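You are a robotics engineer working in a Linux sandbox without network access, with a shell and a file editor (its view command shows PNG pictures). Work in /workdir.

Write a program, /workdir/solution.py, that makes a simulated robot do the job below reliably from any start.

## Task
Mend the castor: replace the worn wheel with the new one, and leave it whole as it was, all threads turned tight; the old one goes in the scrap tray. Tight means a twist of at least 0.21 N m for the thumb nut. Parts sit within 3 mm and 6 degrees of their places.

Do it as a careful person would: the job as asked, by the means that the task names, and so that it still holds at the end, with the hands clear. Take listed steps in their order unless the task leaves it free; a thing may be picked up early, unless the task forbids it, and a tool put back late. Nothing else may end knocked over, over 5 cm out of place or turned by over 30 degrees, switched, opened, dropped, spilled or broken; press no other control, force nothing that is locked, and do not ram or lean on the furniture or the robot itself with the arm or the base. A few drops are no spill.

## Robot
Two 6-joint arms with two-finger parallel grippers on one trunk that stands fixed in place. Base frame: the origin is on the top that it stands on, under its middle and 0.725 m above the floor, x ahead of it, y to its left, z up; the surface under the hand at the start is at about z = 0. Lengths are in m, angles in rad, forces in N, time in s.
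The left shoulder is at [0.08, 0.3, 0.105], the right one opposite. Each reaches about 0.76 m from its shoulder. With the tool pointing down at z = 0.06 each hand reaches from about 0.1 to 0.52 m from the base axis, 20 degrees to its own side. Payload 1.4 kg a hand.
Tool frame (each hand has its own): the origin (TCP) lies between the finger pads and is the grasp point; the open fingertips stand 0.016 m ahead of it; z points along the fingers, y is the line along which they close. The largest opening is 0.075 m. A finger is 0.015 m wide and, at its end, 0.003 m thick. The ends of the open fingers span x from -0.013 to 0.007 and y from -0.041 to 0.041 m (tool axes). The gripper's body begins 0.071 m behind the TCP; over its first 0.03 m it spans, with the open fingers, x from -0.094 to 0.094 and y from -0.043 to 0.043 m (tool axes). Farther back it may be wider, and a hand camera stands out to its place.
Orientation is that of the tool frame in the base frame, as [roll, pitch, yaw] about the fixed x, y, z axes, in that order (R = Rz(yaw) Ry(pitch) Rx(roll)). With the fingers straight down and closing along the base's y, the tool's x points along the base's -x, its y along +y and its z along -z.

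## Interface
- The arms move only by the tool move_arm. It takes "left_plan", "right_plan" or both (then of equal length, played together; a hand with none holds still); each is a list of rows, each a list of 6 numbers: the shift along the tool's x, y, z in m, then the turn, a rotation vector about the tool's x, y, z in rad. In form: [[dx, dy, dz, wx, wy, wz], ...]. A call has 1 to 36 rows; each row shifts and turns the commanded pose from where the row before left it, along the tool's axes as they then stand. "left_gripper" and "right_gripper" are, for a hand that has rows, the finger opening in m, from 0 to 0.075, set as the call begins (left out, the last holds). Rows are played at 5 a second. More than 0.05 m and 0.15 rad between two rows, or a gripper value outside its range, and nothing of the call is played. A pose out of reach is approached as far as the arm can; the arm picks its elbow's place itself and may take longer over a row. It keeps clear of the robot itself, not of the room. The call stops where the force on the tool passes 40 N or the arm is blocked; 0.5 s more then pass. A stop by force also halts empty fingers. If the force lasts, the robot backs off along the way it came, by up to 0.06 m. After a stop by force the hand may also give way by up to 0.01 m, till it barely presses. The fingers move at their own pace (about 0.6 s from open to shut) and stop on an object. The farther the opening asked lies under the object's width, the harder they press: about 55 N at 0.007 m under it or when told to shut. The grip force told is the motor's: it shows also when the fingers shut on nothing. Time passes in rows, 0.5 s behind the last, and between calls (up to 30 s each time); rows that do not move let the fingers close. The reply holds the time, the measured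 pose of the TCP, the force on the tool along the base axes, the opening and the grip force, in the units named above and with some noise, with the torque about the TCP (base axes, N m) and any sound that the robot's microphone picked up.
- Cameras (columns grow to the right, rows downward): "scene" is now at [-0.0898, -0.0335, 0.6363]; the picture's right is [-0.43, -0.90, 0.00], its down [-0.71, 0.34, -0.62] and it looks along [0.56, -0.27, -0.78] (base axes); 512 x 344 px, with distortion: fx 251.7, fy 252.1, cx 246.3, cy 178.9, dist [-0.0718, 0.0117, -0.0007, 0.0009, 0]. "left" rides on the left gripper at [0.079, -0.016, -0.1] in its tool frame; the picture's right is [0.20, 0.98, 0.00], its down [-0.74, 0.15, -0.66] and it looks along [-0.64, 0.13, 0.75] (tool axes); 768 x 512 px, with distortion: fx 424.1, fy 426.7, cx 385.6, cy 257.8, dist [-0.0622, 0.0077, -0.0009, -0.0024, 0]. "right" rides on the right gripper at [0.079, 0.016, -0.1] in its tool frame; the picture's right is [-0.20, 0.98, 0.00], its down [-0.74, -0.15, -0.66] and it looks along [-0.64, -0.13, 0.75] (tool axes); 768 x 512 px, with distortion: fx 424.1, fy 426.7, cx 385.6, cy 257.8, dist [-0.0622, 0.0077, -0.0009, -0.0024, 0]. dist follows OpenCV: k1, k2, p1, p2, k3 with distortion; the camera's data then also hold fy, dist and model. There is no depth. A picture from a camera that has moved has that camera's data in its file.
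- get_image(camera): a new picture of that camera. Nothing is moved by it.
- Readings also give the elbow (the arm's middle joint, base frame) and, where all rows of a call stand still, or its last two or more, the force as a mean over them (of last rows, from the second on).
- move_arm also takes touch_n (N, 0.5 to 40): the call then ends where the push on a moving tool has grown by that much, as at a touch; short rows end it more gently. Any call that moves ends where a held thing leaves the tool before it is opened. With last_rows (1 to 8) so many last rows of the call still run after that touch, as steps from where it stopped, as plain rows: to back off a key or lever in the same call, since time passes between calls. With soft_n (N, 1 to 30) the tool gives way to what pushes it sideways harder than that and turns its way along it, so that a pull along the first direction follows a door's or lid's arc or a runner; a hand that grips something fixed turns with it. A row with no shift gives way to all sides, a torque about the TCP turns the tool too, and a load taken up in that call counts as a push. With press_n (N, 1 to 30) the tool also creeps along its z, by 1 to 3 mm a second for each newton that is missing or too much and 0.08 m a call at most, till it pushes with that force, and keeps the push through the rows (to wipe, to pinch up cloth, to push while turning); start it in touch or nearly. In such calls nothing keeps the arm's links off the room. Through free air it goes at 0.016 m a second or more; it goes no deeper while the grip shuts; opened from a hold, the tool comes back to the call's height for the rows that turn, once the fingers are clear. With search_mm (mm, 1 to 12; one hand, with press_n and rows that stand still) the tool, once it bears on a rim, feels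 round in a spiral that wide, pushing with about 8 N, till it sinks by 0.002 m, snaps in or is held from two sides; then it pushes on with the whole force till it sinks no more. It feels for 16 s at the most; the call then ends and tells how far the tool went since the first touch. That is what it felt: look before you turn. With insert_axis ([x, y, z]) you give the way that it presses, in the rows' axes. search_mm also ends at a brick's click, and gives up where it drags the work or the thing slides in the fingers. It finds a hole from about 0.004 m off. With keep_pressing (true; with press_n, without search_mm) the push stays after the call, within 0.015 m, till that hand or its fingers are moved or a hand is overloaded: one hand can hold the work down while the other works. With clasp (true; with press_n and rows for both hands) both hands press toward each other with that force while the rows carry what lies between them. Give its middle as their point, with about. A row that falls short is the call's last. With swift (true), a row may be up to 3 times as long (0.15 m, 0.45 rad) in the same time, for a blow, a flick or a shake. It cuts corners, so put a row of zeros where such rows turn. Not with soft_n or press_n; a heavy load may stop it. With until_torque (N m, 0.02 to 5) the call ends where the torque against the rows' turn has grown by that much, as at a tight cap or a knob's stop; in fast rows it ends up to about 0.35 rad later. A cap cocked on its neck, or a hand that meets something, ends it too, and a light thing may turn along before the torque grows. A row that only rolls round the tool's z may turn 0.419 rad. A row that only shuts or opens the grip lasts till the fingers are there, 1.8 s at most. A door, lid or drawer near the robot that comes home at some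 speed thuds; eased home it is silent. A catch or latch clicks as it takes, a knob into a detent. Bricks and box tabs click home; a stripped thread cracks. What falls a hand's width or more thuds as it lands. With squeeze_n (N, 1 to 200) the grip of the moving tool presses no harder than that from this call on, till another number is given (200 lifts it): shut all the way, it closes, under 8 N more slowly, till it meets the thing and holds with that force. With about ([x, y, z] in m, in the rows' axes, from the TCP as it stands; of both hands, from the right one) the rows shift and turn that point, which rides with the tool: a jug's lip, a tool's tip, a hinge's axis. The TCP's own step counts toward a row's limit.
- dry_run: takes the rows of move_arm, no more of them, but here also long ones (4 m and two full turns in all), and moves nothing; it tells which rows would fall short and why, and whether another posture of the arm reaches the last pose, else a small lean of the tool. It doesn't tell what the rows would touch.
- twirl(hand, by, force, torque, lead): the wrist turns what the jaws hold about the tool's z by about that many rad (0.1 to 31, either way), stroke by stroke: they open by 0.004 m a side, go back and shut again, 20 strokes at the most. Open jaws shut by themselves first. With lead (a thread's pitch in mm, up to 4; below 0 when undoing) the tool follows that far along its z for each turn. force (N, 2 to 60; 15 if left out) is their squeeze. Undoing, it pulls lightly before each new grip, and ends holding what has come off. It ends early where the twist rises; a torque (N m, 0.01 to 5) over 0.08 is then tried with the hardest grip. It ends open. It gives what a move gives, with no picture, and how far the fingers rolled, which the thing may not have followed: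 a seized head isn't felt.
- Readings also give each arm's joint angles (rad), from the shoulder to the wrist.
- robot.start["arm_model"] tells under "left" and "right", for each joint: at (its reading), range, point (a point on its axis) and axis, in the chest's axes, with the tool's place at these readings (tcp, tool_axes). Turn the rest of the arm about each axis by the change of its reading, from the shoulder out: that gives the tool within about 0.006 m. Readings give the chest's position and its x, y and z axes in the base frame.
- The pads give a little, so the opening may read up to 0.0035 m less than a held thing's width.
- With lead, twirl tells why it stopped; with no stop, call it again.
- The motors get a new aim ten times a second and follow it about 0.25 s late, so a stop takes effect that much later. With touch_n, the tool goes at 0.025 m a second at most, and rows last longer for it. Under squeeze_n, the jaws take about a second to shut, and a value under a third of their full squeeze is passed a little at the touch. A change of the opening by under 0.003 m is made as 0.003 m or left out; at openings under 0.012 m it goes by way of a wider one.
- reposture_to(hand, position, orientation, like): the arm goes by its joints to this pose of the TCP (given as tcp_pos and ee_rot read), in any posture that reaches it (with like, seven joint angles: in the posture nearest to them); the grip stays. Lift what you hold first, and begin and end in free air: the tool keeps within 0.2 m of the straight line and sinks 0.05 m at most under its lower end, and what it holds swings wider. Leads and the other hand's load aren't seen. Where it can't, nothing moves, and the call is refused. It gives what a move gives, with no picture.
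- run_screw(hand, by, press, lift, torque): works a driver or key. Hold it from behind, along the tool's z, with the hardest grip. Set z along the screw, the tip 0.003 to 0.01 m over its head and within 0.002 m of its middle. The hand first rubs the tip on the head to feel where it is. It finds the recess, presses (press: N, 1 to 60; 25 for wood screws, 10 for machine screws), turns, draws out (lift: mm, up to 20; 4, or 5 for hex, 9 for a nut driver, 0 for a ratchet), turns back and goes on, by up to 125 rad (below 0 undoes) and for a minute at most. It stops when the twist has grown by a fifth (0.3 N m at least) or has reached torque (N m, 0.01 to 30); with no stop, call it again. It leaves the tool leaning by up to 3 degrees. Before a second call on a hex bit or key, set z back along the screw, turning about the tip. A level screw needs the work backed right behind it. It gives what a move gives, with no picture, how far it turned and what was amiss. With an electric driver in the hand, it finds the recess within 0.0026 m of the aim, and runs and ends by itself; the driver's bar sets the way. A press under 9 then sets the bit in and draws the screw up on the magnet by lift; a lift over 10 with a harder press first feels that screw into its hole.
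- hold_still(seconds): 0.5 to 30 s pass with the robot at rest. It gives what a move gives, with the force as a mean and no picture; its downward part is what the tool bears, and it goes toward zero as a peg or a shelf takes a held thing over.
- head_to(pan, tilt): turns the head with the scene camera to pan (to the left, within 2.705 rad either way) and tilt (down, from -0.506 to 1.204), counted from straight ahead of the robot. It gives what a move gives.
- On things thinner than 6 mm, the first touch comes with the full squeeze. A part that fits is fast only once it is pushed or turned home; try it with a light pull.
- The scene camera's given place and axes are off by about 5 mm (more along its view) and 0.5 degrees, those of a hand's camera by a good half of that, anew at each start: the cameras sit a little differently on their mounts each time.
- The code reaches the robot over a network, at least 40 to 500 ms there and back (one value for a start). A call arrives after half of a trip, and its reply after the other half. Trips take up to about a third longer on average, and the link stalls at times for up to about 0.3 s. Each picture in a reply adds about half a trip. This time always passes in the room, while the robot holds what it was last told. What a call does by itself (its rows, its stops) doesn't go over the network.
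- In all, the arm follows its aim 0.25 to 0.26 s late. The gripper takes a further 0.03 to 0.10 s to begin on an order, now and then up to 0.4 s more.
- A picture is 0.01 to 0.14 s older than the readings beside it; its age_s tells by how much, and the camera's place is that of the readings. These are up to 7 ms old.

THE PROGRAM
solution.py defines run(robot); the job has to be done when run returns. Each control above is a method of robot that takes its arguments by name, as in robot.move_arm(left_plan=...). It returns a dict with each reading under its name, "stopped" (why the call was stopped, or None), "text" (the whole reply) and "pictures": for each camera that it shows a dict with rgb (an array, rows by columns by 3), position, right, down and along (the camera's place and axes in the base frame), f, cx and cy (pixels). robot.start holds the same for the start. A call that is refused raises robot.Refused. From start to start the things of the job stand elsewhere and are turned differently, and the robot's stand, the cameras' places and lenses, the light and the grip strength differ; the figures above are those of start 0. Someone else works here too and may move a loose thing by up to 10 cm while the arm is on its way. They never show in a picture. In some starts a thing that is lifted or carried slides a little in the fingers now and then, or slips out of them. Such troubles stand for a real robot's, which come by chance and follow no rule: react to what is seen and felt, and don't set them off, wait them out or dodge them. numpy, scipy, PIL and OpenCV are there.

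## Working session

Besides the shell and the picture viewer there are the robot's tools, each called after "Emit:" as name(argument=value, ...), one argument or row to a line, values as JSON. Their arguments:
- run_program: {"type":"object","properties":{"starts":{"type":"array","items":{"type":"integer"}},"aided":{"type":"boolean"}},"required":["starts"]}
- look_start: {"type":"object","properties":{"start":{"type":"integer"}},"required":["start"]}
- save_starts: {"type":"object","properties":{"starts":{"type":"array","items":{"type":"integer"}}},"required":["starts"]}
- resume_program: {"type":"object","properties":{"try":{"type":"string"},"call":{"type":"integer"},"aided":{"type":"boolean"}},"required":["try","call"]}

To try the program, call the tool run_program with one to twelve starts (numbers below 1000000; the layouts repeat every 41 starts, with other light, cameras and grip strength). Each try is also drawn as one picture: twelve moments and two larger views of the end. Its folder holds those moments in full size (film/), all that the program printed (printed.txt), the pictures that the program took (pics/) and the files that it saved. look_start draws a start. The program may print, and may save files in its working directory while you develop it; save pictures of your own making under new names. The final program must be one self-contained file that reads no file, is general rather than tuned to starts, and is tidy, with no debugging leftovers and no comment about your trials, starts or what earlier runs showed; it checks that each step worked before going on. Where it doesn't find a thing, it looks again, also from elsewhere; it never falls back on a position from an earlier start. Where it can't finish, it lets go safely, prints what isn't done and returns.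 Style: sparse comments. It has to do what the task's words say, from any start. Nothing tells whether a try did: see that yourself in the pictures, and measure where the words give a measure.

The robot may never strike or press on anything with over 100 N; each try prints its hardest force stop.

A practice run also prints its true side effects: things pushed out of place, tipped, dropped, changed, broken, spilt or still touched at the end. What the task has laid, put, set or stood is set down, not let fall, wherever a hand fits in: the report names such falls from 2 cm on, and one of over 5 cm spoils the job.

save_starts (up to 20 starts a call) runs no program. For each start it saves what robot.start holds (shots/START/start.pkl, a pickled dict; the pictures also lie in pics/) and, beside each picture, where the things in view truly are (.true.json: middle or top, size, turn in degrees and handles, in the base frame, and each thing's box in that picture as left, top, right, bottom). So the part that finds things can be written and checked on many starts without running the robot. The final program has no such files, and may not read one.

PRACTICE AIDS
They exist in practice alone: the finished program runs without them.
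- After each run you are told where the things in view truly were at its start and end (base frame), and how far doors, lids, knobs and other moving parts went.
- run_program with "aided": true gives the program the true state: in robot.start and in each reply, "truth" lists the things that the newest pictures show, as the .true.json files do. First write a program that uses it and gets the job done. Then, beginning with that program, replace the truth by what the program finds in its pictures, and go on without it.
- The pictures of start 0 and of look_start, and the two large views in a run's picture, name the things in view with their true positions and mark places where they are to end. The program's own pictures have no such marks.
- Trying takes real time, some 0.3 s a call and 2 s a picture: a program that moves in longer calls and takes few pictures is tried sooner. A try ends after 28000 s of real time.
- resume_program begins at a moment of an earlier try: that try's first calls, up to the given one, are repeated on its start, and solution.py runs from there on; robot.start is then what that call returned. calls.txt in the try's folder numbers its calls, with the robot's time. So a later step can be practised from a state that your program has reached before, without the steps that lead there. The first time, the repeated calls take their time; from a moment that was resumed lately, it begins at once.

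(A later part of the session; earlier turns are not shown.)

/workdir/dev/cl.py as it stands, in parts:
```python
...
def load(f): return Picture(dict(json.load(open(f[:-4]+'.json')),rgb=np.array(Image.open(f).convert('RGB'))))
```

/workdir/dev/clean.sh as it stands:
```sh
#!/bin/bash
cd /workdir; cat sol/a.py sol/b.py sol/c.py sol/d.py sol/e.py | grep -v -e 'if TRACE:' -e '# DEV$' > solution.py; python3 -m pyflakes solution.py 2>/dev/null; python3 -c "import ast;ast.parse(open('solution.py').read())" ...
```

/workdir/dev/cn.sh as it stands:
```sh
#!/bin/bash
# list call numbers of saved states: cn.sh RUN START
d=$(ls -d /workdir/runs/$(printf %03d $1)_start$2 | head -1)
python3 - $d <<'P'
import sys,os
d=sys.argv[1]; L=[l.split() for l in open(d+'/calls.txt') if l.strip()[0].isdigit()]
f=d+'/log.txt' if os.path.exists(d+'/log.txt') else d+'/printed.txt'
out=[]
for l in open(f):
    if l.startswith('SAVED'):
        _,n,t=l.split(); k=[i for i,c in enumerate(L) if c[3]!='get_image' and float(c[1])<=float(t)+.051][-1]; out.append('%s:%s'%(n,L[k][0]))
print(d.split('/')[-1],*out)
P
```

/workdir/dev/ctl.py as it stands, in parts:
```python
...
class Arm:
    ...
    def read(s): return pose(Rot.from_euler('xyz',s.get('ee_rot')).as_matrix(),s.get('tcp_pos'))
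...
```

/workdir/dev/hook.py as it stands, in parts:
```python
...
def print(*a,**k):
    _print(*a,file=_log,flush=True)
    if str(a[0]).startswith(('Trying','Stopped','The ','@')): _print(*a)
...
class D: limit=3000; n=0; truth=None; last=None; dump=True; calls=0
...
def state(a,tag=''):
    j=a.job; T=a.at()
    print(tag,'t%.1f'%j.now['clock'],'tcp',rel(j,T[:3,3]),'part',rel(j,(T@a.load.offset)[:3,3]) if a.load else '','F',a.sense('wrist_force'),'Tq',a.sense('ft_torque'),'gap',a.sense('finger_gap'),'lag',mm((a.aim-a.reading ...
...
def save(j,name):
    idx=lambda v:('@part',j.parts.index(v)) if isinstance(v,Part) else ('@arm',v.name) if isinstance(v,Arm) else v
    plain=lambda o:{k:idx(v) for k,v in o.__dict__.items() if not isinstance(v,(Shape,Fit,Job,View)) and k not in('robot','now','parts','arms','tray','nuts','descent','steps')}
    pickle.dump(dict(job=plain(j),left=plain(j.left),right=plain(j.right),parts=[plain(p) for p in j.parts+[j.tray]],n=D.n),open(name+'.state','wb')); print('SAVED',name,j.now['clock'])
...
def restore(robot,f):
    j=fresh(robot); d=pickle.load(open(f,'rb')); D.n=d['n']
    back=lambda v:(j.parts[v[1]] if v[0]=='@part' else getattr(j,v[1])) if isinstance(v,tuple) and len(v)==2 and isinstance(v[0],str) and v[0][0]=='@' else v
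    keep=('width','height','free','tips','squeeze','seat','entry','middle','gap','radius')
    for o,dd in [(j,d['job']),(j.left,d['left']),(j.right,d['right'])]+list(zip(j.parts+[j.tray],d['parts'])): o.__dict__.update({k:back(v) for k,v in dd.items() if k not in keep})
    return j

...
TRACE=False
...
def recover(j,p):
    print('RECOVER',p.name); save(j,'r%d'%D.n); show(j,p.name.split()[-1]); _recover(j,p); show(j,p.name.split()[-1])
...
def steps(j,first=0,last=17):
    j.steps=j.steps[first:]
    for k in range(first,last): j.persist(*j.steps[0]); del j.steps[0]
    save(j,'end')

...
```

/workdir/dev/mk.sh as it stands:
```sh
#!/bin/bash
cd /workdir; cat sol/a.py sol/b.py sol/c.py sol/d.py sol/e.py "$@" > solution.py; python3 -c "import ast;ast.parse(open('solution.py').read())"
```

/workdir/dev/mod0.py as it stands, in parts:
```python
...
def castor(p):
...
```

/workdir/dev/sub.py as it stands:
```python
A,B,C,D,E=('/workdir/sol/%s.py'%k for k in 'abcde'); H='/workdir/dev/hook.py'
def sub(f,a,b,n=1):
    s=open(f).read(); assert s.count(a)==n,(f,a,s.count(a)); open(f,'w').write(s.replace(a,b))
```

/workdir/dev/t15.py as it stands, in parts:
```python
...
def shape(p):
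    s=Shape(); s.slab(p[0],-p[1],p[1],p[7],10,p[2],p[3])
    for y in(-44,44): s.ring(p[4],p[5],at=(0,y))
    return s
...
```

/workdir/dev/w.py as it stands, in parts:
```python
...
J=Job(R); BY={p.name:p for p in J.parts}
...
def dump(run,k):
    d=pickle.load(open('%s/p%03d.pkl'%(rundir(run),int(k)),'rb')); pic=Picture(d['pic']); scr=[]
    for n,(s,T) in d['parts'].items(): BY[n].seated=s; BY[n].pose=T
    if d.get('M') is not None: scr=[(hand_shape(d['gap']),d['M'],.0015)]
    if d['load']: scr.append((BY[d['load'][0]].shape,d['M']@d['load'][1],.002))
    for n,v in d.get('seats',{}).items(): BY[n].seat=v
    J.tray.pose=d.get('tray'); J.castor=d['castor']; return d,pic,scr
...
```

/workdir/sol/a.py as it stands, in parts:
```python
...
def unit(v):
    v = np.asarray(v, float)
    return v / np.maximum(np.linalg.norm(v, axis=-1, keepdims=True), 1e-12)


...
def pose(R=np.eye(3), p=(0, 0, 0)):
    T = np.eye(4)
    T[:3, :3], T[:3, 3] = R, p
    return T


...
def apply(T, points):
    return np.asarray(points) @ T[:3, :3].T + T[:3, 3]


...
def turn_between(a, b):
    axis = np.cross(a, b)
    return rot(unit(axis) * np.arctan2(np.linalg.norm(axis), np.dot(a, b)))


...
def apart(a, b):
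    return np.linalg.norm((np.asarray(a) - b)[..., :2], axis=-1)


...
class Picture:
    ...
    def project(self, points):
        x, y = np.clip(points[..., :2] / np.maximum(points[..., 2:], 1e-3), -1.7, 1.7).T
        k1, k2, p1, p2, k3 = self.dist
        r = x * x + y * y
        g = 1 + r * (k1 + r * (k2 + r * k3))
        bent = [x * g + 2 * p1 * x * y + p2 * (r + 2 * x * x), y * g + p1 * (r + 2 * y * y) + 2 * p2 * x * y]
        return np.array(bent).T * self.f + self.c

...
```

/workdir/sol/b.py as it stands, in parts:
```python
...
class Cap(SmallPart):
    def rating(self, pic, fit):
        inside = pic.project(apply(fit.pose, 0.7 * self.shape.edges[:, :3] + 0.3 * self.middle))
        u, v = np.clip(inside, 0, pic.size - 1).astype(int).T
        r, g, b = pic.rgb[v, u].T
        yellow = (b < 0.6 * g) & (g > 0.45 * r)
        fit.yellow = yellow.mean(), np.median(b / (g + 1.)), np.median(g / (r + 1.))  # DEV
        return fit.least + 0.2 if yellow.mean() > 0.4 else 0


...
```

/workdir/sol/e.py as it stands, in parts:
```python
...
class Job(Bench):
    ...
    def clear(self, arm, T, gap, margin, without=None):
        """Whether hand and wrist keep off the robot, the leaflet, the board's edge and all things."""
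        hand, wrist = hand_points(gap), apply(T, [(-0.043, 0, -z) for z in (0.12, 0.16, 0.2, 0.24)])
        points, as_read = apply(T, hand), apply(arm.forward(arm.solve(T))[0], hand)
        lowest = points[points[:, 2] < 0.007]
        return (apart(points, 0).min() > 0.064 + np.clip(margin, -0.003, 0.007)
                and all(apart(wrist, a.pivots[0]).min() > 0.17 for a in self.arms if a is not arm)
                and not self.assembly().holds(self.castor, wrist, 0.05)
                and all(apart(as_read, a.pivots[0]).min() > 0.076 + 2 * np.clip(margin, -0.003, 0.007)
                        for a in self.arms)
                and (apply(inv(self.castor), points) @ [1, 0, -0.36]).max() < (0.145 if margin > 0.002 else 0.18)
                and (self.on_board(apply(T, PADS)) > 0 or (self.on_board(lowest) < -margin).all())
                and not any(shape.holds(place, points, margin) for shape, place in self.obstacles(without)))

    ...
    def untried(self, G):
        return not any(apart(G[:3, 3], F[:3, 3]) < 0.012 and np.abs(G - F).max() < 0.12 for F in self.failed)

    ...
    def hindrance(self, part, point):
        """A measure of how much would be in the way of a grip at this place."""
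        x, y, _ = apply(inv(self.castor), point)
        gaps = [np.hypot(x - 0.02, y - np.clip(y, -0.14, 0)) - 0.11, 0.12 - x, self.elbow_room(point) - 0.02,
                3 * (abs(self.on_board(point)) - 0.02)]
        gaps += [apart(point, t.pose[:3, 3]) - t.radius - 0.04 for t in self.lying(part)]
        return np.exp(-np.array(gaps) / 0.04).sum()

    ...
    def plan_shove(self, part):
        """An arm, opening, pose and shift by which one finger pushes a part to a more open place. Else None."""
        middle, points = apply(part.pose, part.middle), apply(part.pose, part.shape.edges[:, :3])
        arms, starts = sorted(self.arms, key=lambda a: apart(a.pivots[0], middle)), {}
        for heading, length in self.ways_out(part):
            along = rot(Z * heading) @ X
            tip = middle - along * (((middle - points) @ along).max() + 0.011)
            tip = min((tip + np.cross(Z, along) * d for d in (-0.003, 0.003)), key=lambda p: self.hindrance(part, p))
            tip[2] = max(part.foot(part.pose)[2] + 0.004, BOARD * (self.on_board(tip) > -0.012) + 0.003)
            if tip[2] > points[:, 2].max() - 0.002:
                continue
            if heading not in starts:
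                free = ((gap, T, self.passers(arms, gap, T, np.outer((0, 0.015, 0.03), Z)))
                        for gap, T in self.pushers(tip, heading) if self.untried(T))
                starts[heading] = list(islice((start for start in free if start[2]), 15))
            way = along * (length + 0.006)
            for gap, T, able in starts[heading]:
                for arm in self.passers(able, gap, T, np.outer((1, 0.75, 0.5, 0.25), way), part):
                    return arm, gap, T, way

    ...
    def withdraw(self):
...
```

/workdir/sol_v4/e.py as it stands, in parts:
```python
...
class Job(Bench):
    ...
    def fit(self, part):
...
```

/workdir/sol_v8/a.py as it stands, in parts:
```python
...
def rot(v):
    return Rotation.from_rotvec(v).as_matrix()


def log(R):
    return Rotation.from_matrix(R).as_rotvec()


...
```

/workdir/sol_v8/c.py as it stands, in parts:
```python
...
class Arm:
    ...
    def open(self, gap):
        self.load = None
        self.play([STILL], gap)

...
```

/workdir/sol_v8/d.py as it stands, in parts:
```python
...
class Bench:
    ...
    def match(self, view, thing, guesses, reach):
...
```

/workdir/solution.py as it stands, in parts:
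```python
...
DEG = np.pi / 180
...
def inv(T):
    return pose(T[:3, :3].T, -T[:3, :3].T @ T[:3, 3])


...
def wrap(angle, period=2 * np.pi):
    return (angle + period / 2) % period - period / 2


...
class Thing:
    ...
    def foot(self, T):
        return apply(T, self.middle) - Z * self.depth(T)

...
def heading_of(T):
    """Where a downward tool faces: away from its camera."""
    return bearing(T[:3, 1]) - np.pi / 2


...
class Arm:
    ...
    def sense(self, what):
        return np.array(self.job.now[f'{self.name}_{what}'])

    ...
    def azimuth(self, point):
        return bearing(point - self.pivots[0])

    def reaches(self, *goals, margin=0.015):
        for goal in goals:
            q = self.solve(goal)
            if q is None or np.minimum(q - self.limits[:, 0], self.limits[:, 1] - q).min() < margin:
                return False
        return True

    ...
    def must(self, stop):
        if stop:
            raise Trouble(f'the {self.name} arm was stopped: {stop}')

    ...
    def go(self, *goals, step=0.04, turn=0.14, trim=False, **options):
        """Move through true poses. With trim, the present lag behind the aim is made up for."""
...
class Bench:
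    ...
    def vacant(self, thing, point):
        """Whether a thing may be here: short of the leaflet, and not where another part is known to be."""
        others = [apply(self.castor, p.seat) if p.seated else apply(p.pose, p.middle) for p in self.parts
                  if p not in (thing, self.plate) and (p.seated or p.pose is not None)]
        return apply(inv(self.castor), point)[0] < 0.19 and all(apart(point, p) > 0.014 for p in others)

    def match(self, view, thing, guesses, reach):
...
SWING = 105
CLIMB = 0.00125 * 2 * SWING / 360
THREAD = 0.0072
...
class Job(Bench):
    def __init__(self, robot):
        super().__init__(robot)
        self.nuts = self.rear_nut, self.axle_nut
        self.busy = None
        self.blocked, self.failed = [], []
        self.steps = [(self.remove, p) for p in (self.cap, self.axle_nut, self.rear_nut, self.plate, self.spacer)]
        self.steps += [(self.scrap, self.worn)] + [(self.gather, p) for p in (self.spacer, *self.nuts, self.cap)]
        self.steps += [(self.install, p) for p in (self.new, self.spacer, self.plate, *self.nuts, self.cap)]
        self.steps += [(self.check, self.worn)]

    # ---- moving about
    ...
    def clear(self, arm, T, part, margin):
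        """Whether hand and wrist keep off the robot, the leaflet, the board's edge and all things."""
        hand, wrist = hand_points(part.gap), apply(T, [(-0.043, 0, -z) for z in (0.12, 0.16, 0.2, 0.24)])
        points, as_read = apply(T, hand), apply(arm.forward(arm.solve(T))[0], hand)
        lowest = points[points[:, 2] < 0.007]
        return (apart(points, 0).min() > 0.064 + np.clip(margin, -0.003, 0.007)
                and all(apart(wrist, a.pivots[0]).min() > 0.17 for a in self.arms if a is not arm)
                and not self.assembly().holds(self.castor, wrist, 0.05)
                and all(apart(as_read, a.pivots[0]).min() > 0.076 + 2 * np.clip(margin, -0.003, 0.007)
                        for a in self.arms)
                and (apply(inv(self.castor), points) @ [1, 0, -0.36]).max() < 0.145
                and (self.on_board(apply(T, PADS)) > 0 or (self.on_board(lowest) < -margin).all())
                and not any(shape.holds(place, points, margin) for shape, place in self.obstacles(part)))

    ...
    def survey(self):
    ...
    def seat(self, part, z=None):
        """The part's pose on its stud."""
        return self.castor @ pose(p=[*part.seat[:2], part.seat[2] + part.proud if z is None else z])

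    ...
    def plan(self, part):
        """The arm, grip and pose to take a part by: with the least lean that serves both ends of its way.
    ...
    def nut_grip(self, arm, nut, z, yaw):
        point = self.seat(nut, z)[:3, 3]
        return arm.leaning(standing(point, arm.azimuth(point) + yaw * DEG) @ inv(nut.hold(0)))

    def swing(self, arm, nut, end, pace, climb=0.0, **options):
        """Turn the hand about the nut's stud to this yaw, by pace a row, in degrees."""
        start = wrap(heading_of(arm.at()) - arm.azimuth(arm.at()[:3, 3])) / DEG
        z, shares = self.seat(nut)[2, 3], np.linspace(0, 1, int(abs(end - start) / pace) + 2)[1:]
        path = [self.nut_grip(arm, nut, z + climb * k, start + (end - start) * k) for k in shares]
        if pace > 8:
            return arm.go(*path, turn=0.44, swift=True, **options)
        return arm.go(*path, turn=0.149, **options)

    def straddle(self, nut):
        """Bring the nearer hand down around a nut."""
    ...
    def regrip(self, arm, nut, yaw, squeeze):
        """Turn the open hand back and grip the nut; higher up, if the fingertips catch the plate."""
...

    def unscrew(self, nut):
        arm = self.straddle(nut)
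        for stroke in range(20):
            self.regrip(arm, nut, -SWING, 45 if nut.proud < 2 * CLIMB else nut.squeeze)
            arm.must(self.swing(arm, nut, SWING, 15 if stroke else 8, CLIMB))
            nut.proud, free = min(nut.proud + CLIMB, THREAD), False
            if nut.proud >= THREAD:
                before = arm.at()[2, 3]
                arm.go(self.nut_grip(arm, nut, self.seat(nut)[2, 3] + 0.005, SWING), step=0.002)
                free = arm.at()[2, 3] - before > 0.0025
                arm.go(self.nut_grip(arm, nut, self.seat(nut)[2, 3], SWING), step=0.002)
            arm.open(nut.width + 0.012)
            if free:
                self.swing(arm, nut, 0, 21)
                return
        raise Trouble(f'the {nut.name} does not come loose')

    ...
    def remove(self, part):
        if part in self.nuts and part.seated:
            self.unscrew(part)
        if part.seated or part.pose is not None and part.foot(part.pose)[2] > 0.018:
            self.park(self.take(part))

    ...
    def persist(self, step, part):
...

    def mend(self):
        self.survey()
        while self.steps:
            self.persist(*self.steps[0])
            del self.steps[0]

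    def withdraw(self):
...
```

View /workdir/pics/m.png

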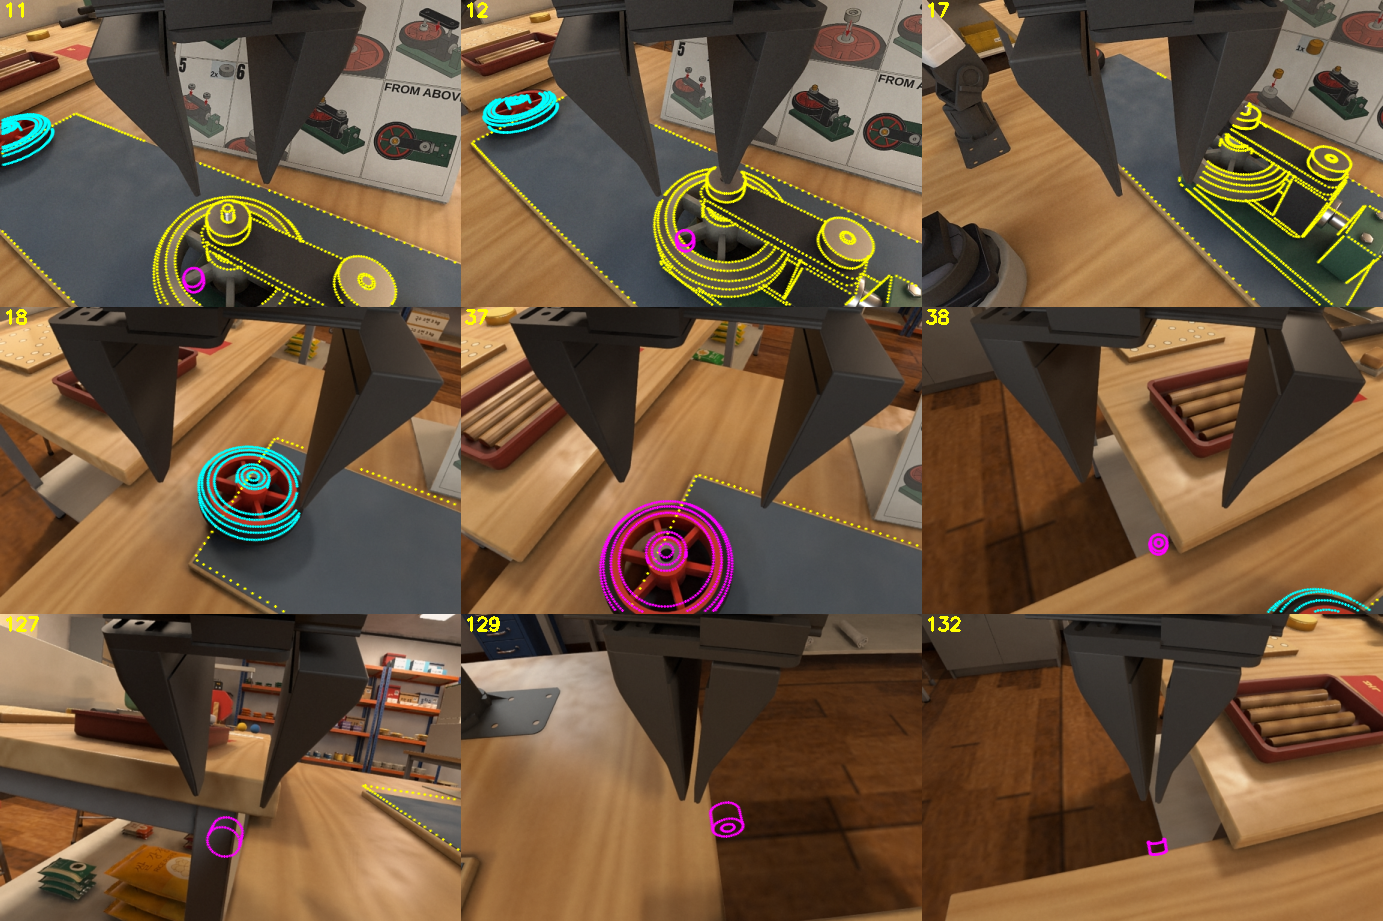

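```bash
cd /workdir && cat > dev/t55.py <<'E'
import sys,re,glob,pickle
sys.argv=sys.argv[:1]
exec(open('/workdir/dev/w.py').read().split("if __name__")[0])
cap=J.cap
def stats(pic,T):
    inside = pic.project(apply(T, 0.7 * cap.shape.edges[:, :3] + 0.3 * cap.middle))
    c=apply(T,cap.middle); a=np.arange(24)*np.pi/12
    ring=pic.project(c+0.0155*np.c_[np.cos(a),np.sin(a),0*a])
    def tint(uv):
        u, v = np.clip(uv, 0, pic.size - 1).astype(int).T
        r,g,b=pic.rgb[v,u].T.astype(float); return (b+2)/(g+2),(g+2)/(r+2)
    (bi,gi),(bo,go)=tint(inside),tint(ring)
    return np.median(bi),np.median(gi),np.percentile(bo,25),np.median(bo),np.median(go)
rows=[]
for d in sorted(glob.glob('/workdir/runs/0[456]*_start*')):
    try: L=open(d+'/log.txt').read().split('\n')
    except: continue
    k=None
    for l in L:
        m=re.match(r'L(\d+) ',l)
        if m: k=int(m[1])
        m=re.match(r'  (loc|search)   cap ([\d.]+)/(\d+) at \[(.*?)\] ax \[(.*?)\]',l)
        if m and k is not None:
            try: p=pickle.load(open(d+'/p%03d.pkl'%k,'rb'))
            except: continue
            at=np.array(m[4].split(),float)/1e3+p['castor'][:3,3]; ax=unit(np.array(m[5].split(),float))
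            R=turn_between(Z,ax) if ax[2]>-.999 else rot(X*np.pi)
            P=pose(R,at); tr=[t for t in p['truth'] or [] if 'cap' in t['name'] and 'centre' in t]
            if p['truth'] is None: continue
            true=bool(tr) and apart(tr[0]['centre'],apply(P,cap.middle))<.02
            s=stats(Picture(p['pic']),p['T']@P)
            rows.append((true,float(m[2]),*s,d.split('/')[-1],k,m[4]))
pickle.dump(rows,open('/tmp/caps.pkl','wb'))
for t in (True,False):
    r=[x for x in rows if x[0]==t]; a=np.array([x[1:7] for x in r]); print(t,len(r))
    for n,v in (('bi',a[:,1]),('gi',a[:,2]),('bi/bo25',a[:,1]/a[:,3]),('bi/bo50',a[:,1]/a[:,4])): print(n,np.round(np.percentile(v,[0,1,5,25,50,75,95,99,100]),2))
for x in sorted([x for x in rows if x[0]],key=lambda x:-x[2]/x[4])[:12]: print(np.round(x[1:7],2),x[7:])
print()
for x in sorted([x for x in rows if not x[0]],key=lambda x:x[2]/x[4])[:25]: print(np.round(x[1:7],2),x[7:])
E
python3 dev/t55.py
```

```text
True 303
bi [0.11 0.13 0.15 0.18 0.2  0.22 0.27 0.49 0.86]
gi [0.53 0.57 0.58 0.65 0.67 0.7  0.74 0.84 0.87]
bi/bo25 [0.13 0.13 0.14 0.18 0.2  0.26 0.45 0.83 0.96]
bi/bo50 [0.12 0.13 0.14 0.17 0.2  0.25 0.4  0.81 0.94]
False 152
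bi [0.23 0.25 0.32 0.43 0.56 0.59 0.6  0.67 0.68]
gi [0.49 0.5  0.51 0.57 0.64 0.7  0.73 1.14 1.5 ]
bi/bo25 [0.38 0.41 0.51 0.94 1.   1.02 1.1  2.86 4.79]
bi/bo50 [0.37 0.39 0.49 0.76 0.93 0.98 1.02 1.04 1.06]
[0.84 0.86 0.87 0.89 0.91 0.94] ('060_start224', 22, '41.1 74.3 15.5')
[1.13 0.49 0.78 0.58 0.59 0.69] ('046_start0', 26, '-107.9  -85.4   14.6')
[1.12 0.49 0.82 0.59 0.6  0.69] ('046_start0', 30, '-108.1  -85.9   14.2')
[1.13 0.49 0.87 0.59 0.6  0.7 ] ('046_start0', 22, '-108.1  -85.6   15.3')
[1.1  0.47 0.8  0.57 0.59 0.69] ('046_start0', 15, '-108.6  -84.4   15.7')
[1.14 0.48 0.85 0.59 0.6  0.69] ('046_start0', 18, '-108.   -86.    14.5')
[1.12 0.49 0.8  0.59 0.6  0.69] ('046_start0', 24, '-107.8  -85.5   14.7')
[1.09 0.48 0.84 0.59 0.61 0.7 ] ('046_start0', 20, '-108.2  -86.    15.2')
[1.12 0.47 0.82 0.59 0.59 0.69] ('046_start0', 28, '-108.2  -86.1   14.5')
[1.12 0.47 0.81 0.58 0.6  0.69] ('046_start0', 16, '-108.2  -85.9   14.9')
[0.47 0.31 0.61 0.61 0.66 0.76] ('045_start0', 174, '-103.3  -68.1    8.8')
[0.37 0.29 0.6  0.59 0.64 0.76] ('045_start0', 44, '-103.5  -69.7    8.8')

[0.76 0.23 0.6  0.62 0.64 0.8 ] ('045_start0', 126, '-103.1  -65.9   18.8')
[0.74 0.24 0.6  0.62 0.64 0.8 ] ('045_start0', 196, '-103.   -62.7   18.4')
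[0.7  0.27 0.6  0.61 0.65 0.79] ('045_start0', 283, '-104.1  -64.    18.2')
[0.73 0.28 0.6  0.62 0.64 0.77] ('045_start0', 181, '-104.3  -62.3   18.2')
[0.74 0.28 0.6  0.62 0.65 0.8 ] ('045_start0', 299, '-102.8  -62.7   18.6')
[0.68 0.28 0.62 0.6  0.64 0.78] ('045_start0', 164, '-104.9  -62.2   18.8')
[0.56 0.31 0.63 0.62 0.65 0.79] ('045_start0', 267, '-113.9  -64.1   16.3')
[0.5  0.29 0.61 0.57 0.65 0.76] ('045_start0', 157, '-103.4  -64.    24.3')
[0.81 0.32 0.61 0.63 0.65 0.81] ('045_start0', 251, '-100.1  -64.3   17.7')
[0.57 0.34 0.62 0.61 0.65 0.86] ('045_start0', 85, '-108.   -62.6    8.7')
[0.64 0.38 0.55 0.47 0.6  0.73] ('060_start222', 137, '-128.5  596.6   16.2')
[0.46 0.68 0.85 0.83 0.87 0.91] ('060_start222', 25, '-19.2 -21.6  74.3')
[0.66 0.4  0.51 0.48 0.59 0.67] ('045_start0', 57, '-123.3  607.6   10. ')
[0.75 0.44 0.52 0.53 0.59 0.66] ('045_start0', 218, '-122.8  607.8   10. ')
[0.66 0.46 0.57 0.54 0.62 0.74] ('060_start222', 182, '-136.7  599.9    6.7')
[0.73 0.67 1.5  0.78 0.8  1.25] ('060_start222', 190, ' -15.9 -116.6   28.1')
[0.68 0.39 0.56 0.45 0.61 0.74] ('060_start222', 174, '-147.7  604.9   13.4')
[0.7  0.67 1.44 0.77 0.79 1.26] ('060_start222', 241, ' -15.9 -117.4   27.9')
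[0.7  0.42 0.52 0.48 0.59 0.66] ('045_start0', 106, '-121.3  607.9   10.4')
[0.59 0.47 0.57 0.53 0.62 0.74] ('060_start222', 164, '-140.1  599.8    6.7')
[0.83 0.42 0.52 0.47 0.6  0.68] ('045_start0', 219, '-122.9  611.4   12.4')
[0.62 0.53 0.62 0.6  0.68 0.75] ('060_start222', 243, '-126.4 -612.1   15.5')
[0.51 0.36 0.51 0.41 0.46 0.54] ('045_start0', 123, '-139.2  604.1    3.8')
[0.35 0.48 0.58 0.54 0.6  0.71] ('060_start222', 37, '-70.1 602.4  15.1')
[0.71 0.41 0.57 0.46 0.61 0.74] ('060_start222', 132, '-131.6  606.8   12.6')
```

```bash
cd /workdir && sed -i 's/return np.median(bi),/return np.percentile(bi,15),/; s/np.percentile(bo,25)/np.percentile(bo,15)/' dev/t55.py && python3 dev/t55.py | cut -c1-120; python3 - <<'E'
import sys
sys.argv=sys.argv[:1]
exec(open('/workdir/dev/w.py').read().split("if __name__")[0])
ims=[]
for run,k,at in (('46_0',22,(-108,-85,8)),('46_0',26,(-108,-85,8)),('60_224',22,(41,74,15)),('60_222',11,(11,27,31))):
    d,pic,scr=dump(run,k); u,v=pic.project(apply(d['T'],d['castor'][:3,3]+np.array(at)/1e3)).astype(int)
    im=cv2.copyMakeBorder(pic.rgb[:,:,::-1],60,60,60,60,0)[v:v+120,u:u+120]; ims.append(cv2.resize(im[::-1,::-1],None,fx=3,fy=3))
cv2.imwrite('/workdir/pics/m.png',np.hstack(ims))
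E
```

```text
True 303
bi [0.06 0.08 0.09 0.12 0.14 0.17 0.21 0.45 0.45]
gi [0.53 0.57 0.58 0.65 0.67 0.7  0.74 0.84 0.87]
bi/bo25 [0.08 0.09 0.1  0.13 0.15 0.19 0.29 0.78 0.83]
bi/bo50 [0.07 0.08 0.1  0.12 0.14 0.18 0.27 0.75 0.76]
False 152
bi [0.16 0.17 0.2  0.38 0.53 0.57 0.59 0.6  0.61]
gi [0.49 0.5  0.51 0.57 0.64 0.7  0.73 1.14 1.5 ]
bi/bo25 [0.27 0.29 0.33 0.91 0.97 0.99 1.04 1.91 3.06]
bi/bo50 [0.25 0.27 0.3  0.64 0.88 0.95 0.99 1.   1.  ]
[1.1  0.44 0.8  0.53 0.59 0.69] ('046_start0', 15, '-108.6  -84.4   15.7')
[1.13 0.45 0.78 0.57 0.59 0.69] ('046_start0', 26, '-107.9  -85.4   14.6')
[1.12 0.45 0.81 0.58 0.6  0.69] ('046_start0', 16, '-108.2  -85.9   14.9')
[1.12 0.45 0.8  0.58 0.6  0.69] ('046_start0', 24, '-107.8  -85.5   14.7')
[1.14 0.45 0.85 0.58 0.6  0.69] ('046_start0', 18, '-108.   -86.    14.5')
[1.13 0.45 0.87 0.58 0.6  0.7 ] ('046_start0', 22, '-108.1  -85.6   15.3')
[1.09 0.45 0.84 0.58 0.61 0.7 ] ('046_start0', 20, '-108.2  -86.    15.2')
[1.12 0.44 0.82 0.58 0.59 0.69] ('046_start0', 28, '-108.2  -86.1   14.5')
[1.12 0.45 0.82 0.58 0.6  0.69] ('046_start0', 30, '-108.1  -85.9   14.2')
[0.47 0.22 0.61 0.51 0.66 0.76] ('045_start0', 174, '-103.3  -68.1    8.8')
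[0.6  0.19 0.61 0.52 0.66 0.76] ('045_start0', 260, '-102.9  -65.2   23.8')
[0.37 0.18 0.6  0.51 0.64 0.76] ('045_start0', 44, '-103.5  -69.7    8.8')

[0.73 0.16 0.6  0.61 0.64 0.77] ('045_start0', 181, '-104.3  -62.3   18.2')
[0.76 0.17 0.6  0.6  0.64 0.8 ] ('045_start0', 126, '-103.1  -65.9   18.8')
[0.68 0.17 0.62 0.6  0.64 0.78] ('045_start0', 164, '-104.9  -62.2   18.8')
[0.74 0.18 0.6  0.6  0.64 0.8 ] ('045_start0', 196, '-103.   -62.7   18.4')
[0.56 0.18 0.63 0.6  0.65 0.79] ('045_start0', 267, '-113.9  -64.1   16.3')
[0.81 0.19 0.61 0.59 0.65 0.81] ('045_start0', 251, '-100.1  -64.3   17.7')
[0.7  0.19 0.6  0.6  0.65 0.79] ('045_start0', 283, '-104.1  -64.    18.2')
[0.57 0.19 0.62 0.58 0.65 0.86] ('045_start0', 85, '-108.   -62.6    8.7')
[0.74 0.2  0.6  0.6  0.65 0.8 ] ('045_start0', 299, '-102.8  -62.7   18.6')
[0.5  0.22 0.61 0.53 0.65 0.76] ('045_start0', 157, '-103.4  -64.    24.3')
[0.66 0.28 0.51 0.42 0.59 0.67] ('045_start0', 57, '-123.3  607.6   10. ')
[0.75 0.35 0.52 0.52 0.59 0.66] ('045_start0', 218, '-122.8  607.8   10. ')
[0.72 0.3  0.51 0.42 0.58 0.67] ('045_start0', 109, '-122.4  611.6   10.5')
[0.51 0.28 0.51 0.38 0.46 0.54] ('045_start0', 123, '-139.2  604.1    3.8')
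[0.73 0.55 1.5  0.75 0.8  1.25] ('060_start222', 190, ' -15.9 -116.6   28.1')
[0.76 0.31 0.52 0.42 0.59 0.67] ('045_start0', 113, '-121.   611.4   10.8')
[0.7  0.33 0.52 0.44 0.59 0.66] ('045_start0', 106, '-121.3  607.9   10.4')
[0.64 0.35 0.55 0.45 0.6  0.73] ('060_start222', 137, '-128.5  596.6   16.2')
[0.7  0.56 1.44 0.72 0.79 1.26] ('060_start222', 241, ' -15.9 -117.4   27.9')
[0.46 0.61 0.85 0.79 0.87 0.91] ('060_start222', 25, '-19.2 -21.6  74.3')
[0.82 0.29 0.5  0.38 0.59 0.66] ('045_start0', 221, '-122.9  611.2   12.9')
[0.83 0.32 0.52 0.4  0.6  0.68] ('045_start0', 219, '-122.9  611.4   12.4')
[0.47 0.32 0.5  0.41 0.52 0.56] ('045_start0', 121, '-114.   600.5    6.2')
[0.51 0.27 0.49 0.34 0.49 0.54] ('045_start0', 60, '-118.8  633.8   10.9')
[0.65 0.32 0.53 0.4  0.49 0.56] ('045_start0', 58, '-122.7  634.2   11.2')
```

View /workdir/pics/m.png

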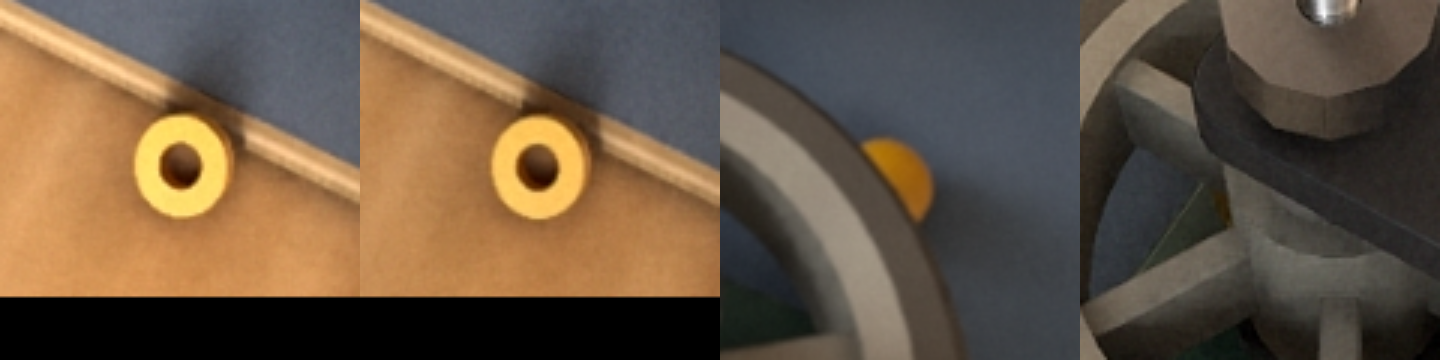

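```bash
cd /workdir && python3 - <<'E'
import json,glob,numpy as np
out=[]
for d in sorted(glob.glob('shots/*')):
    f=glob.glob(d+'/pics/*scene*.true.json')
    if not f: continue
    t=json.load(open(f[0])); t=t if isinstance(t,list) else t.get('things',t)
    fk=[x for x in t if 'fork' in x['name']]; lf=[x for x in t if 'leaf' in x['name'] or 'instr' in x['name']]
    if fk and lf:
        ax=np.array([fk[0]['centre'][0],fk[0]['centre'][1]+.063,0]); l=lf[0]
        out.append((d,np.round((np.array(l['centre'])-ax)*1e3),{k:v for k,v in l.items() if k not in('centre','box','name')}))
for o in out[:41:3]: print(o)
print(len(out),np.array([o[1] for o in out]).min(0),np.array([o[1] for o in out]).max(0))
E
grep -nE "DROP|Trying|PLAN|SHOVE|axle nut" runs/060_start206/log.txt | tail -22 | cut -c1-150; dev/cn.sh 60 206;  dev/cn.sh 59 187; dev/cn.sh 60 222
```

```text
('shots/0', array([272.,  -3., 133.]), {'size': [0.42, 0.193, 0.265], 'yaw': -93.0, 'tilt': 0, 'foot_top_z': [0.0, 0.265]})
('shots/11', array([ 290., -112.,  133.]), {'size': [0.42, 0.193, 0.265], 'yaw': -85.0, 'tilt': 0, 'foot_top_z': [0.0, 0.265]})
('shots/13', array([295.,   3., 133.]), {'size': [0.42, 0.193, 0.265], 'yaw': -95.0, 'tilt': 0, 'foot_top_z': [0.0, 0.265]})
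('shots/16', array([287.,  20., 133.]), {'size': [0.42, 0.193, 0.265], 'yaw': -88.0, 'tilt': 0, 'foot_top_z': [0.0, 0.265]})
('shots/19', array([298., -54., 133.]), {'size': [0.42, 0.193, 0.265], 'yaw': -87.0, 'tilt': 0, 'foot_top_z': [0.0, 0.265]})
('shots/21', array([273., -27., 133.]), {'size': [0.42, 0.193, 0.265], 'yaw': -93.0, 'tilt': 0, 'foot_top_z': [0.0, 0.265]})
('shots/24', array([308., -57., 133.]), {'size': [0.42, 0.193, 0.265], 'yaw': -83.0, 'tilt': 0, 'foot_top_z': [0.0, 0.265]})
('shots/27', array([311., -77., 133.]), {'size': [0.42, 0.193, 0.265], 'yaw': -91.0, 'tilt': 0, 'foot_top_z': [0.0, 0.265]})
('shots/3', array([328.,  27., 133.]), {'size': [0.42, 0.193, 0.265], 'yaw': -90.0, 'tilt': 0, 'foot_top_z': [0.0, 0.265]})
('shots/32', array([275., -37., 133.]), {'size': [0.42, 0.193, 0.265], 'yaw': -91.0, 'tilt': 0, 'foot_top_z': [0.0, 0.265]})
('shots/35', array([286., -46., 133.]), {'size': [0.42, 0.193, 0.265], 'yaw': -90.0, 'tilt': 0, 'foot_top_z': [0.0, 0.265]})
('shots/38', array([ 255., -101.,  133.]), {'size': [0.42, 0.193, 0.265], 'yaw': -90.0, 'tilt': 0, 'foot_top_z': [0.0, 0.265]})
('shots/40', array([309.,   5., 133.]), {'size': [0.42, 0.193, 0.265], 'yaw': -85.0, 'tilt': 0, 'foot_top_z': [0.0, 0.265]})
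('shots/43', array([263., 123., 133.]), {'size': [0.42, 0.193, 0.265], 'yaw': -92.0, 'tilt': 0, 'foot_top_z': [0.0, 0.265]})
47 [ 254. -121.  133.] [328. 123. 133.]
360:PLAN axle nut none
361:SHOVE axle nut none
365:Trying again: no hand can get at the axle nut.
366:RECOVER axle nut
372:  proud axle nut None 0.22/23
374:  loc   axle nut 0.70/84 at [156.2  96.1  10.4] ax [ 0.19  0.98 -0.04] hd 259.1
377:PLAN axle nut none
378:SHOVE axle nut none
382:Trying again: no hand can get at the axle nut.
383:RECOVER axle nut
389:  proud axle nut None 0.20/22
391:  loc   axle nut 0.71/88 at [157.   97.1   9.5] ax [ 0.19  0.98 -0.04] hd 259.0
394:PLAN axle nut none
395:SHOVE axle nut none
399:Trying again: no hand can get at the axle nut.
400:RECOVER axle nut
406:  proud axle nut None 0.22/24
408:  loc   axle nut 0.72/87 at [156.   96.7  11. ] ax [ 0.18  0.98 -0.04] hd 259.5
411:PLAN axle nut none
412:SHOVE axle nut none
416:Trying again: no hand can get at the axle nut.
417:Stopped: the axle nut failed too often. Not done: install the axle nut, install the cap, check the worn wheel.
060_start206 s0:32 s1:62 s2:144 r26:222 s3:239 s4:270 s5:300 s6:340 s7:340 s8:340 s9:340 s10:340 s11:399 s12:512 s13:556 s14:651 r83:672 r92:712 r94:720 r96:728 r98:736 r100:744 r102:752
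059_start187 s0:33 r11:47 s1:55 s2:142 s3:232 s4:262 s5:292 s6:327 s7:327 s8:327 s9:327 s10:327 s11:385 s12:438 s13:480 s14:576 s15:692 r87:692 r89:699 r91:707 r93:715 r95:723 r97:731 r99:739
060_start222 s0:33 r11:46 s1:155 r44:226 s2:235 s3:320 r56:335 s4:344 s5:371 s6:408 s7:408 s8:408 s9:408 s10:408 r73:426 s11:490 r90:528 s12:531 s13:605 s14:700 s15:802 r141:878 r172:995 r221:1165
```

```bash
cd /workdir && cp -r sol sol_v9pre && cat > /tmp/p.py <<'E'
import sys; sys.path.insert(0,'/workdir/dev')
from sub import *
sub(B,"""        fit.yellow = yellow.mean(), np.median(b / (g + 1.)), np.median(g / (r + 1.))  # DEV
        return fit.least + 0.2 if yellow.mean() > 0.4 else 0
""","""        deeper_than_wood = (b < 0.26 * g).mean() > 0.1
        return (fit.least + (0.2 if deeper_than_wood else -0.05)) * (yellow.mean() > 0.4)
""")
sub(C,'''        """Whether a thing may be here: short of the leaflet, and not where another part is known to be."""
''','''        """Whether a thing may be here: on the table, short of the leaflet, and not where another part is."""
        x, y, _ = apply(inv(self.castor), point)
''')
sub(C,"""        return apply(inv(self.castor), point)[0] < 0.19 and all(apart(point, p) > 0.014 for p in others)
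""","""        return x < 0.19 and abs(y) < 0.55 and all(apart(point, p) > 0.014 for p in others)
""")
sub(D,"""        lowest = points[points[:, 2] < 0.007]
""","""        lowest = points[points[:, 2] < 0.007]
        leaflet = np.interp(margin, (-0.002, 0.002, 0.005), (0.2, 0.18, 0.145))
""")
sub(D,"""< (0.145 if margin > 0.002 else 0.18)
""","""< leaflet
""")
sub(D,"""            along = rot(Z * heading) @ X
            tip = middle - along * (((middle - points) @ along).max() + 0.011)
            tip = min((tip + np.cross(Z, along) * d for d in (-0.003, 0.003)), key=lambda p: self.hindrance(part, p))
""","""            along, across, _ = rot(Z * heading).T
            tip = middle - along * (((middle - points) @ along).max() + 0.011)
            tip = min((tip + across * d for d in (-0.003, 0.003)), key=lambda p: self.hindrance(part, p))
""")
sub(D,"""        self.steps = [(self.remove, p) for p in (self.cap, self.axle_nut, self.rear_nut, self.plate, self.spacer)]
        self.steps += [(self.scrap, self.worn)] + [(self.gather, p) for p in (self.spacer, *self.nuts, self.cap)]
        self.steps += [(self.install, p) for p in (self.new, self.spacer, self.plate, *self.nuts, self.cap)]
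        self.steps += [(self.check, self.worn)]
""","""        self.steps = self.programme(self.scrap, self.worn)

    def programme(self, step, wheel):
        \"\"\"Take the castor apart, do this step with its wheel, and build it up with the new one.\"\"\"
        stack = self.spacer, self.plate, *self.nuts, self.cap
        return ([(self.remove, p) for p in stack[::-1]] + [(step, wheel)]
                + [(self.gather, p) for p in stack if p is not self.plate]
                + [(self.install, p) for p in (self.new, *stack)] + [(self.check, self.worn)])
""")
sub(D,"""        return not any(apart(G""","""        return not any(apart(G""")
sub(B,"""    def reaches(self, *goals""","""    def yaw(self):
        \"\"\"How far the hand is turned from facing away from the shoulder, in degrees.\"\"\"
        return wrap(heading_of(self.at()) - self.azimuth(self.at()[:3, 3])) / DEG

    def reaches(self, *goals""")
sub(E,"""        start = wrap(heading_of(arm.at()) - arm.azimuth(arm.at()[:3, 3])) / DEG
""","""        start = arm.yaw()
""")
sub(E,"""    def unscrew(self, nut):
        arm = self.straddle(nut)
        for stroke in range(20):
            self.regrip(arm, nut, -SWING, 45 if nut.proud < 2 * CLIMB else nut.squeeze)
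            arm.must(self.swing(arm, nut, SWING, 15 if stroke else 8, CLIMB))
            nut.proud, free = min(nut.proud + CLIMB, THREAD), False
            if nut.proud >= THREAD:
                before = arm.at()[2, 3]
                arm.go(self.nut_grip(arm, nut, self.seat(nut)[2, 3] + 0.005, SWING), step=0.002)
                free = arm.at()[2, 3] - before > 0.0025
                if TRACE: state(arm, 'test %d %.1f' % (stroke, (arm.at()[2, 3] - before) * 1e3))
                arm.go(self.nut_grip(arm, nut, self.seat(nut)[2, 3], SWING), step=0.002)
            arm.open(nut.width + 0.012)
""","""    def loose(self, arm, nut):
        \"\"\"Whether the gripped nut follows a light pull.\"\"\"
        before, z, yaw = arm.at()[2, 3], self.seat(nut)[2, 3], arm.yaw()
        arm.go(self.nut_grip(arm, nut, z + 0.005, yaw), step=0.002)
        rise = arm.at()[2, 3] - before
        print('   pull %.1f' % (rise * 1e3), arm.sense('wrist_force'))  # DEV
        arm.go(self.nut_grip(arm, nut, z, yaw), step=0.002)
        return rise > 0.0025

    def unscrew(self, nut):
        arm = self.straddle(nut)
        for stroke in range(20):
            self.regrip(arm, nut, -SWING, 45 if nut.proud < 2 * CLIMB else nut.squeeze)
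            free = stroke == 0 and nut.proud > THREAD - 0.0015 and self.loose(arm, nut)
            if not free:
                stop = self.swing(arm, nut, SWING, 15 if stroke else 8, CLIMB)
                nut.proud = min(nut.proud + CLIMB, THREAD)
                if nut.proud < THREAD:
                    arm.must(stop)
                free = nut.proud >= THREAD and self.loose(arm, nut)
            arm.open(nut.width + 0.012)
""")
sub(E,"""        if part.seated or part.pose is not None and part.foot(part.pose)[2] > 0.018:
""","""        if part.seated or part.pose is not None and part.foot(part.pose)[2] > 0.018 and self.plan(part):
""")
sub(E,"""    def mend(self):
        self.survey()
        while self.steps:
            self.persist(*self.steps[0])
            del self.steps[0]
""","""    def buried(self, part):
        \"\"\"Whether a part may have fallen into or under the new wheel.\"\"\"
        loose = isinstance(part, SmallPart) and not part.seated and not any(arm.load for arm in self.arms)
        near = part.pose is None or apart(part.pose[:3, 3], self.castor[:3, 3]) < 0.08
        return self.new.seated and loose and near

    def work(self):
        while self.steps:
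            self.persist(*self.steps[0])
            del self.steps[0]

    def mend(self):
        self.survey()
        try:
            self.work()
        except Trouble as trouble:
            if not self.buried(self.steps[0][1]):
                raise
            print(f'Taking the new wheel off again: {trouble}.')
            self.steps = self.programme(self.remove, self.new)
            self.work()
""")
E
python3 /tmp/p.py && dev/clean.sh && cp solution_052.py solution.py
```

```text
Traceback (most recent call last):
  File "/tmp/p.py", line 8, in <module>
    sub(C,'''        """Whether a thing may be here: short of the leaflet, and not where another part is known to be."""
    ~~~^^^^^^^^^^^^^^^^^^^^^^^^^^^^^^^^^^^^^^^^^^^^^^^^^^^^^^^^^^^^^^^^^^^^^^^^^^^^^^^^^^^^^^^^^^^^^^^^^^^^^^^^^^^^^^^^^
  File "/workdir/dev/sub.py", line 3, in sub
    s=open(f).read(); assert s.count(a)==n,(f,a,s.count(a)); open(f,'w').write(s.replace(a,b))
                             ^^^^^^^^^^^^^
AssertionError: ('/workdir/sol/c.py', '        """Whether a thing may be here: short of the leaflet, and not where another part is known to be."""\n', 0)
```

```bash
cd /workdir && cp sol_v9pre/*.py sol/ && python3 - <<'E'
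s=open('/tmp/p.py').read()
s=s.replace('sub(D,','sub(E,').replace('sub(C,','sub(D,').replace('sub(B,"""    def reaches','sub(C,"""    def reaches')
open('/tmp/p.py','w').write(s)
E
python3 /tmp/p.py && dev/clean.sh && cp solution_052.py solution.py; cat dev/e18.py
```

```text
1842 solution.py

def run(robot):
    j=auto(robot,'038'); D.limit=600
    part=[p for p in j.parts[:6] if not p.seated and p.pose is None][-1]
    print('@',part.name); part.pose=standing(j.ground(j.seat(part)[:3,3]),0)
    try:
        j.recover(part); j.persist(j.remove,part)
        j.persist(j.install,part)
    except Trouble as t: print('@ FAILED',t)
    save(j,'end'); j.withdraw()
```

```bash
cd /workdir && cat > dev/e21.py <<'E'

def resume(robot,runs):
    import glob
    c=robot.start['clock']; best=[]
    for run in runs:
        for f in glob.glob('/workdir/runs/%s/log.txt'%run):
            k=0
            for l in open(f):
                if l.startswith('STEP'): k=int(l.split()[1])
                if l.startswith('SAVED'): _,n,t=l.split(); best.append((abs(float(t)-c),-k,f[:-7]+n+'.state',n))
    _,k,f,n=min(best); print('@ restore',f,-k,c); j=restore(robot,f); j.steps=j.steps[-k:]
    return j,n[0]=='r'
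def go(robot,runs,count=99,limit=1500):
    j,rec=resume(robot,runs); D.limit=limit; j.steps=j.steps[:count]; j.survey=lambda:None
    try:
        if rec: j.recover(j.steps[0][1])
        j.mend(); print('@ DONE')
    except Trouble as t: print('@ FAILED',t)
    save(j,'end'); j.withdraw()
def run(robot): go(robot,['060_start224','060_start206','059_start187'],1)
E
dev/mk.sh dev/hook.py dev/e21.py
```

```text
(no output)
```

Emit:
resume_program(
  try="060_start224",
  call=166,
  aided=true,
)

```text
start 224: the program crashed; ended at 374 s after 0 calls; force stops 0; side effects: none; picture: runs/061_start224/film.png
truly, at the start (base frame, m): new wheel middle [0.23, 0.044, 0.031], turned -65.0 degrees; side plate middle [0.3, -0.159, 0.099], turned -90.0 degrees; thumb nut middle [0.3, -0.203, 0.111], turned -90.0 degrees; thumb nut middle [0.3, -0.115, 0.111], turned -90.0 degrees; yellow axle cap middle [0.3, -0.115, 0.126], turned -90.0 degrees; worn wheel middle [0.3, -0.115, 0.059], turned -90.0 degrees; castor fork in its holder middle [0.3, -0.178, 0.068], turned -90.0 degrees; scrap tray middle [0.31, -0.45, 0.023], turned -90.0 degrees; repair board middle [0.32, -0.115, 0.005], turned -90.0 degrees; castor leaflet middle [0.598, -0.169, 0.133], turned -87.0 degrees; yut throwing stick middle [0.43, 0.582, 0.046], turned -90.0 degrees; yut throwing stick middle [0.43, 0.614, 0.046], turned -90.0 degrees; game tray middle [0.43, 0.63, 0.05], turned -180.0 degrees; yut throwing stick middle [0.43, 0.646, 0.046], turned -90.0 degrees; new year envelope middle [0.65, 0.65, 0.036], its own corners [[0.597, 0.564, 0.035], [0.687, 0.556, 0.035], [0.703, 0.736, 0.035], [0.613, 0.744, 0.035]], 100% lying open
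truly, at the end (base frame, m): new wheel middle [0.23, 0.044, 0.031], turned -65.0 degrees; side plate middle [0.3, -0.159, 0.099], turned -90.0 degrees; thumb nut middle [0.3, -0.203, 0.111], turned -90.0 degrees; thumb nut middle [0.3, -0.115, 0.118], turned 58.0 degrees; yellow axle cap middle [0.339, -0.045, 0.017], turned -105.0 degrees; worn wheel middle [0.3, -0.115, 0.059], turned -90.0 degrees; scrap tray top [0.31, -0.45, 0.013], turned -90.0 degrees; castor fork in its holder middle [0.3, -0.178, 0.068], turned -90.0 degrees; repair board middle [0.32, -0.115, 0.005], turned -90.0 degrees; castor leaflet middle [0.598, -0.169, 0.133], turned -87.0 degrees; yut throwing stick middle [0.43, 0.582, 0.046], turned -90.0 degrees; scrap tray middle [0.31, -0.45, 0.023], turned -90.0 degrees; yut throwing stick middle [0.43, 0.614, 0.046], turned -90.0 degrees; game tray middle [0.43, 0.63, 0.05], turned -180.0 degrees; yut throwing stick middle [0.43, 0.646, 0.046], turned -90.0 degrees; yut throwing stick middle [0.43, 0.678, 0.046], turned -90.0 degrees
truly, parts that move: ginger sweet carton back flap turns from 0 (shut) to 108 (open) degrees: 106 at the start, 106 to 106 on the way, 106 at the end; ginger sweet carton left flap turns from 0 (shut) to 108 (open) degrees: 100 at the start, 100 to 100 on the way, 100 at the end
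@ restore /workdir/runs/060_start224/r28.state 1 373.6
Traceback (most recent call last):
  File "solution.py", line 1976, in run
    def run(robot): go(robot,['060_start224','060_start206','059_start187'],1)
                    ~~^^^^^^^^^^^^^^^^^^^^^^^^^^^^^^^^^^^^^^^^^^^^^^^^^^^^^^^^
  File "solution.py", line 1972, in go
    if rec: j.recover(j.steps[0][1])
            ~~~~~~~~~^^^^^^^^^^^^^^^
  File "solution.py", line 1943, in recover
    print('RECOVER',p.name); save(j,'r%d'%D.n); show(j,p.name.split()[-1]); _recover(j,p); show(j,p.name.split()[-1])
                             ~~~~^^^^^^^^^^^^^
  File "solution.py", line 1899, in save
    pickle.dump(dict(job=plain(j),left=plain(j.left),right=plain(j.right),parts=[plain(p) for p in j.parts+[j.tray]],n=D.n),open(name+'.state','wb')); print('SAVED',name,j.now['clock'])
    ~~~~~~~~~~~^^^^^^^^^^^^^^^^^^^^^^^^^^^^^^^^^^^^^^^^^^^^^^^^^^^^^^^^^^^^^^^^^^^^^^^^^^^^^^^^^^^^^^^^^^^^^^^^^^^^^^^^^^^^^^^^^^^^^^^^^^^^^^^^^^^^^^
AttributeError: Can't get local object 'go.<locals>.<lambda>'
```

```bash
cd /workdir && sed -i 's/j.survey=lambda:None/Job.survey=lambda j:None/' dev/e21.py && dev/mk.sh dev/hook.py dev/e21.py
```

```text
(no output)
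```

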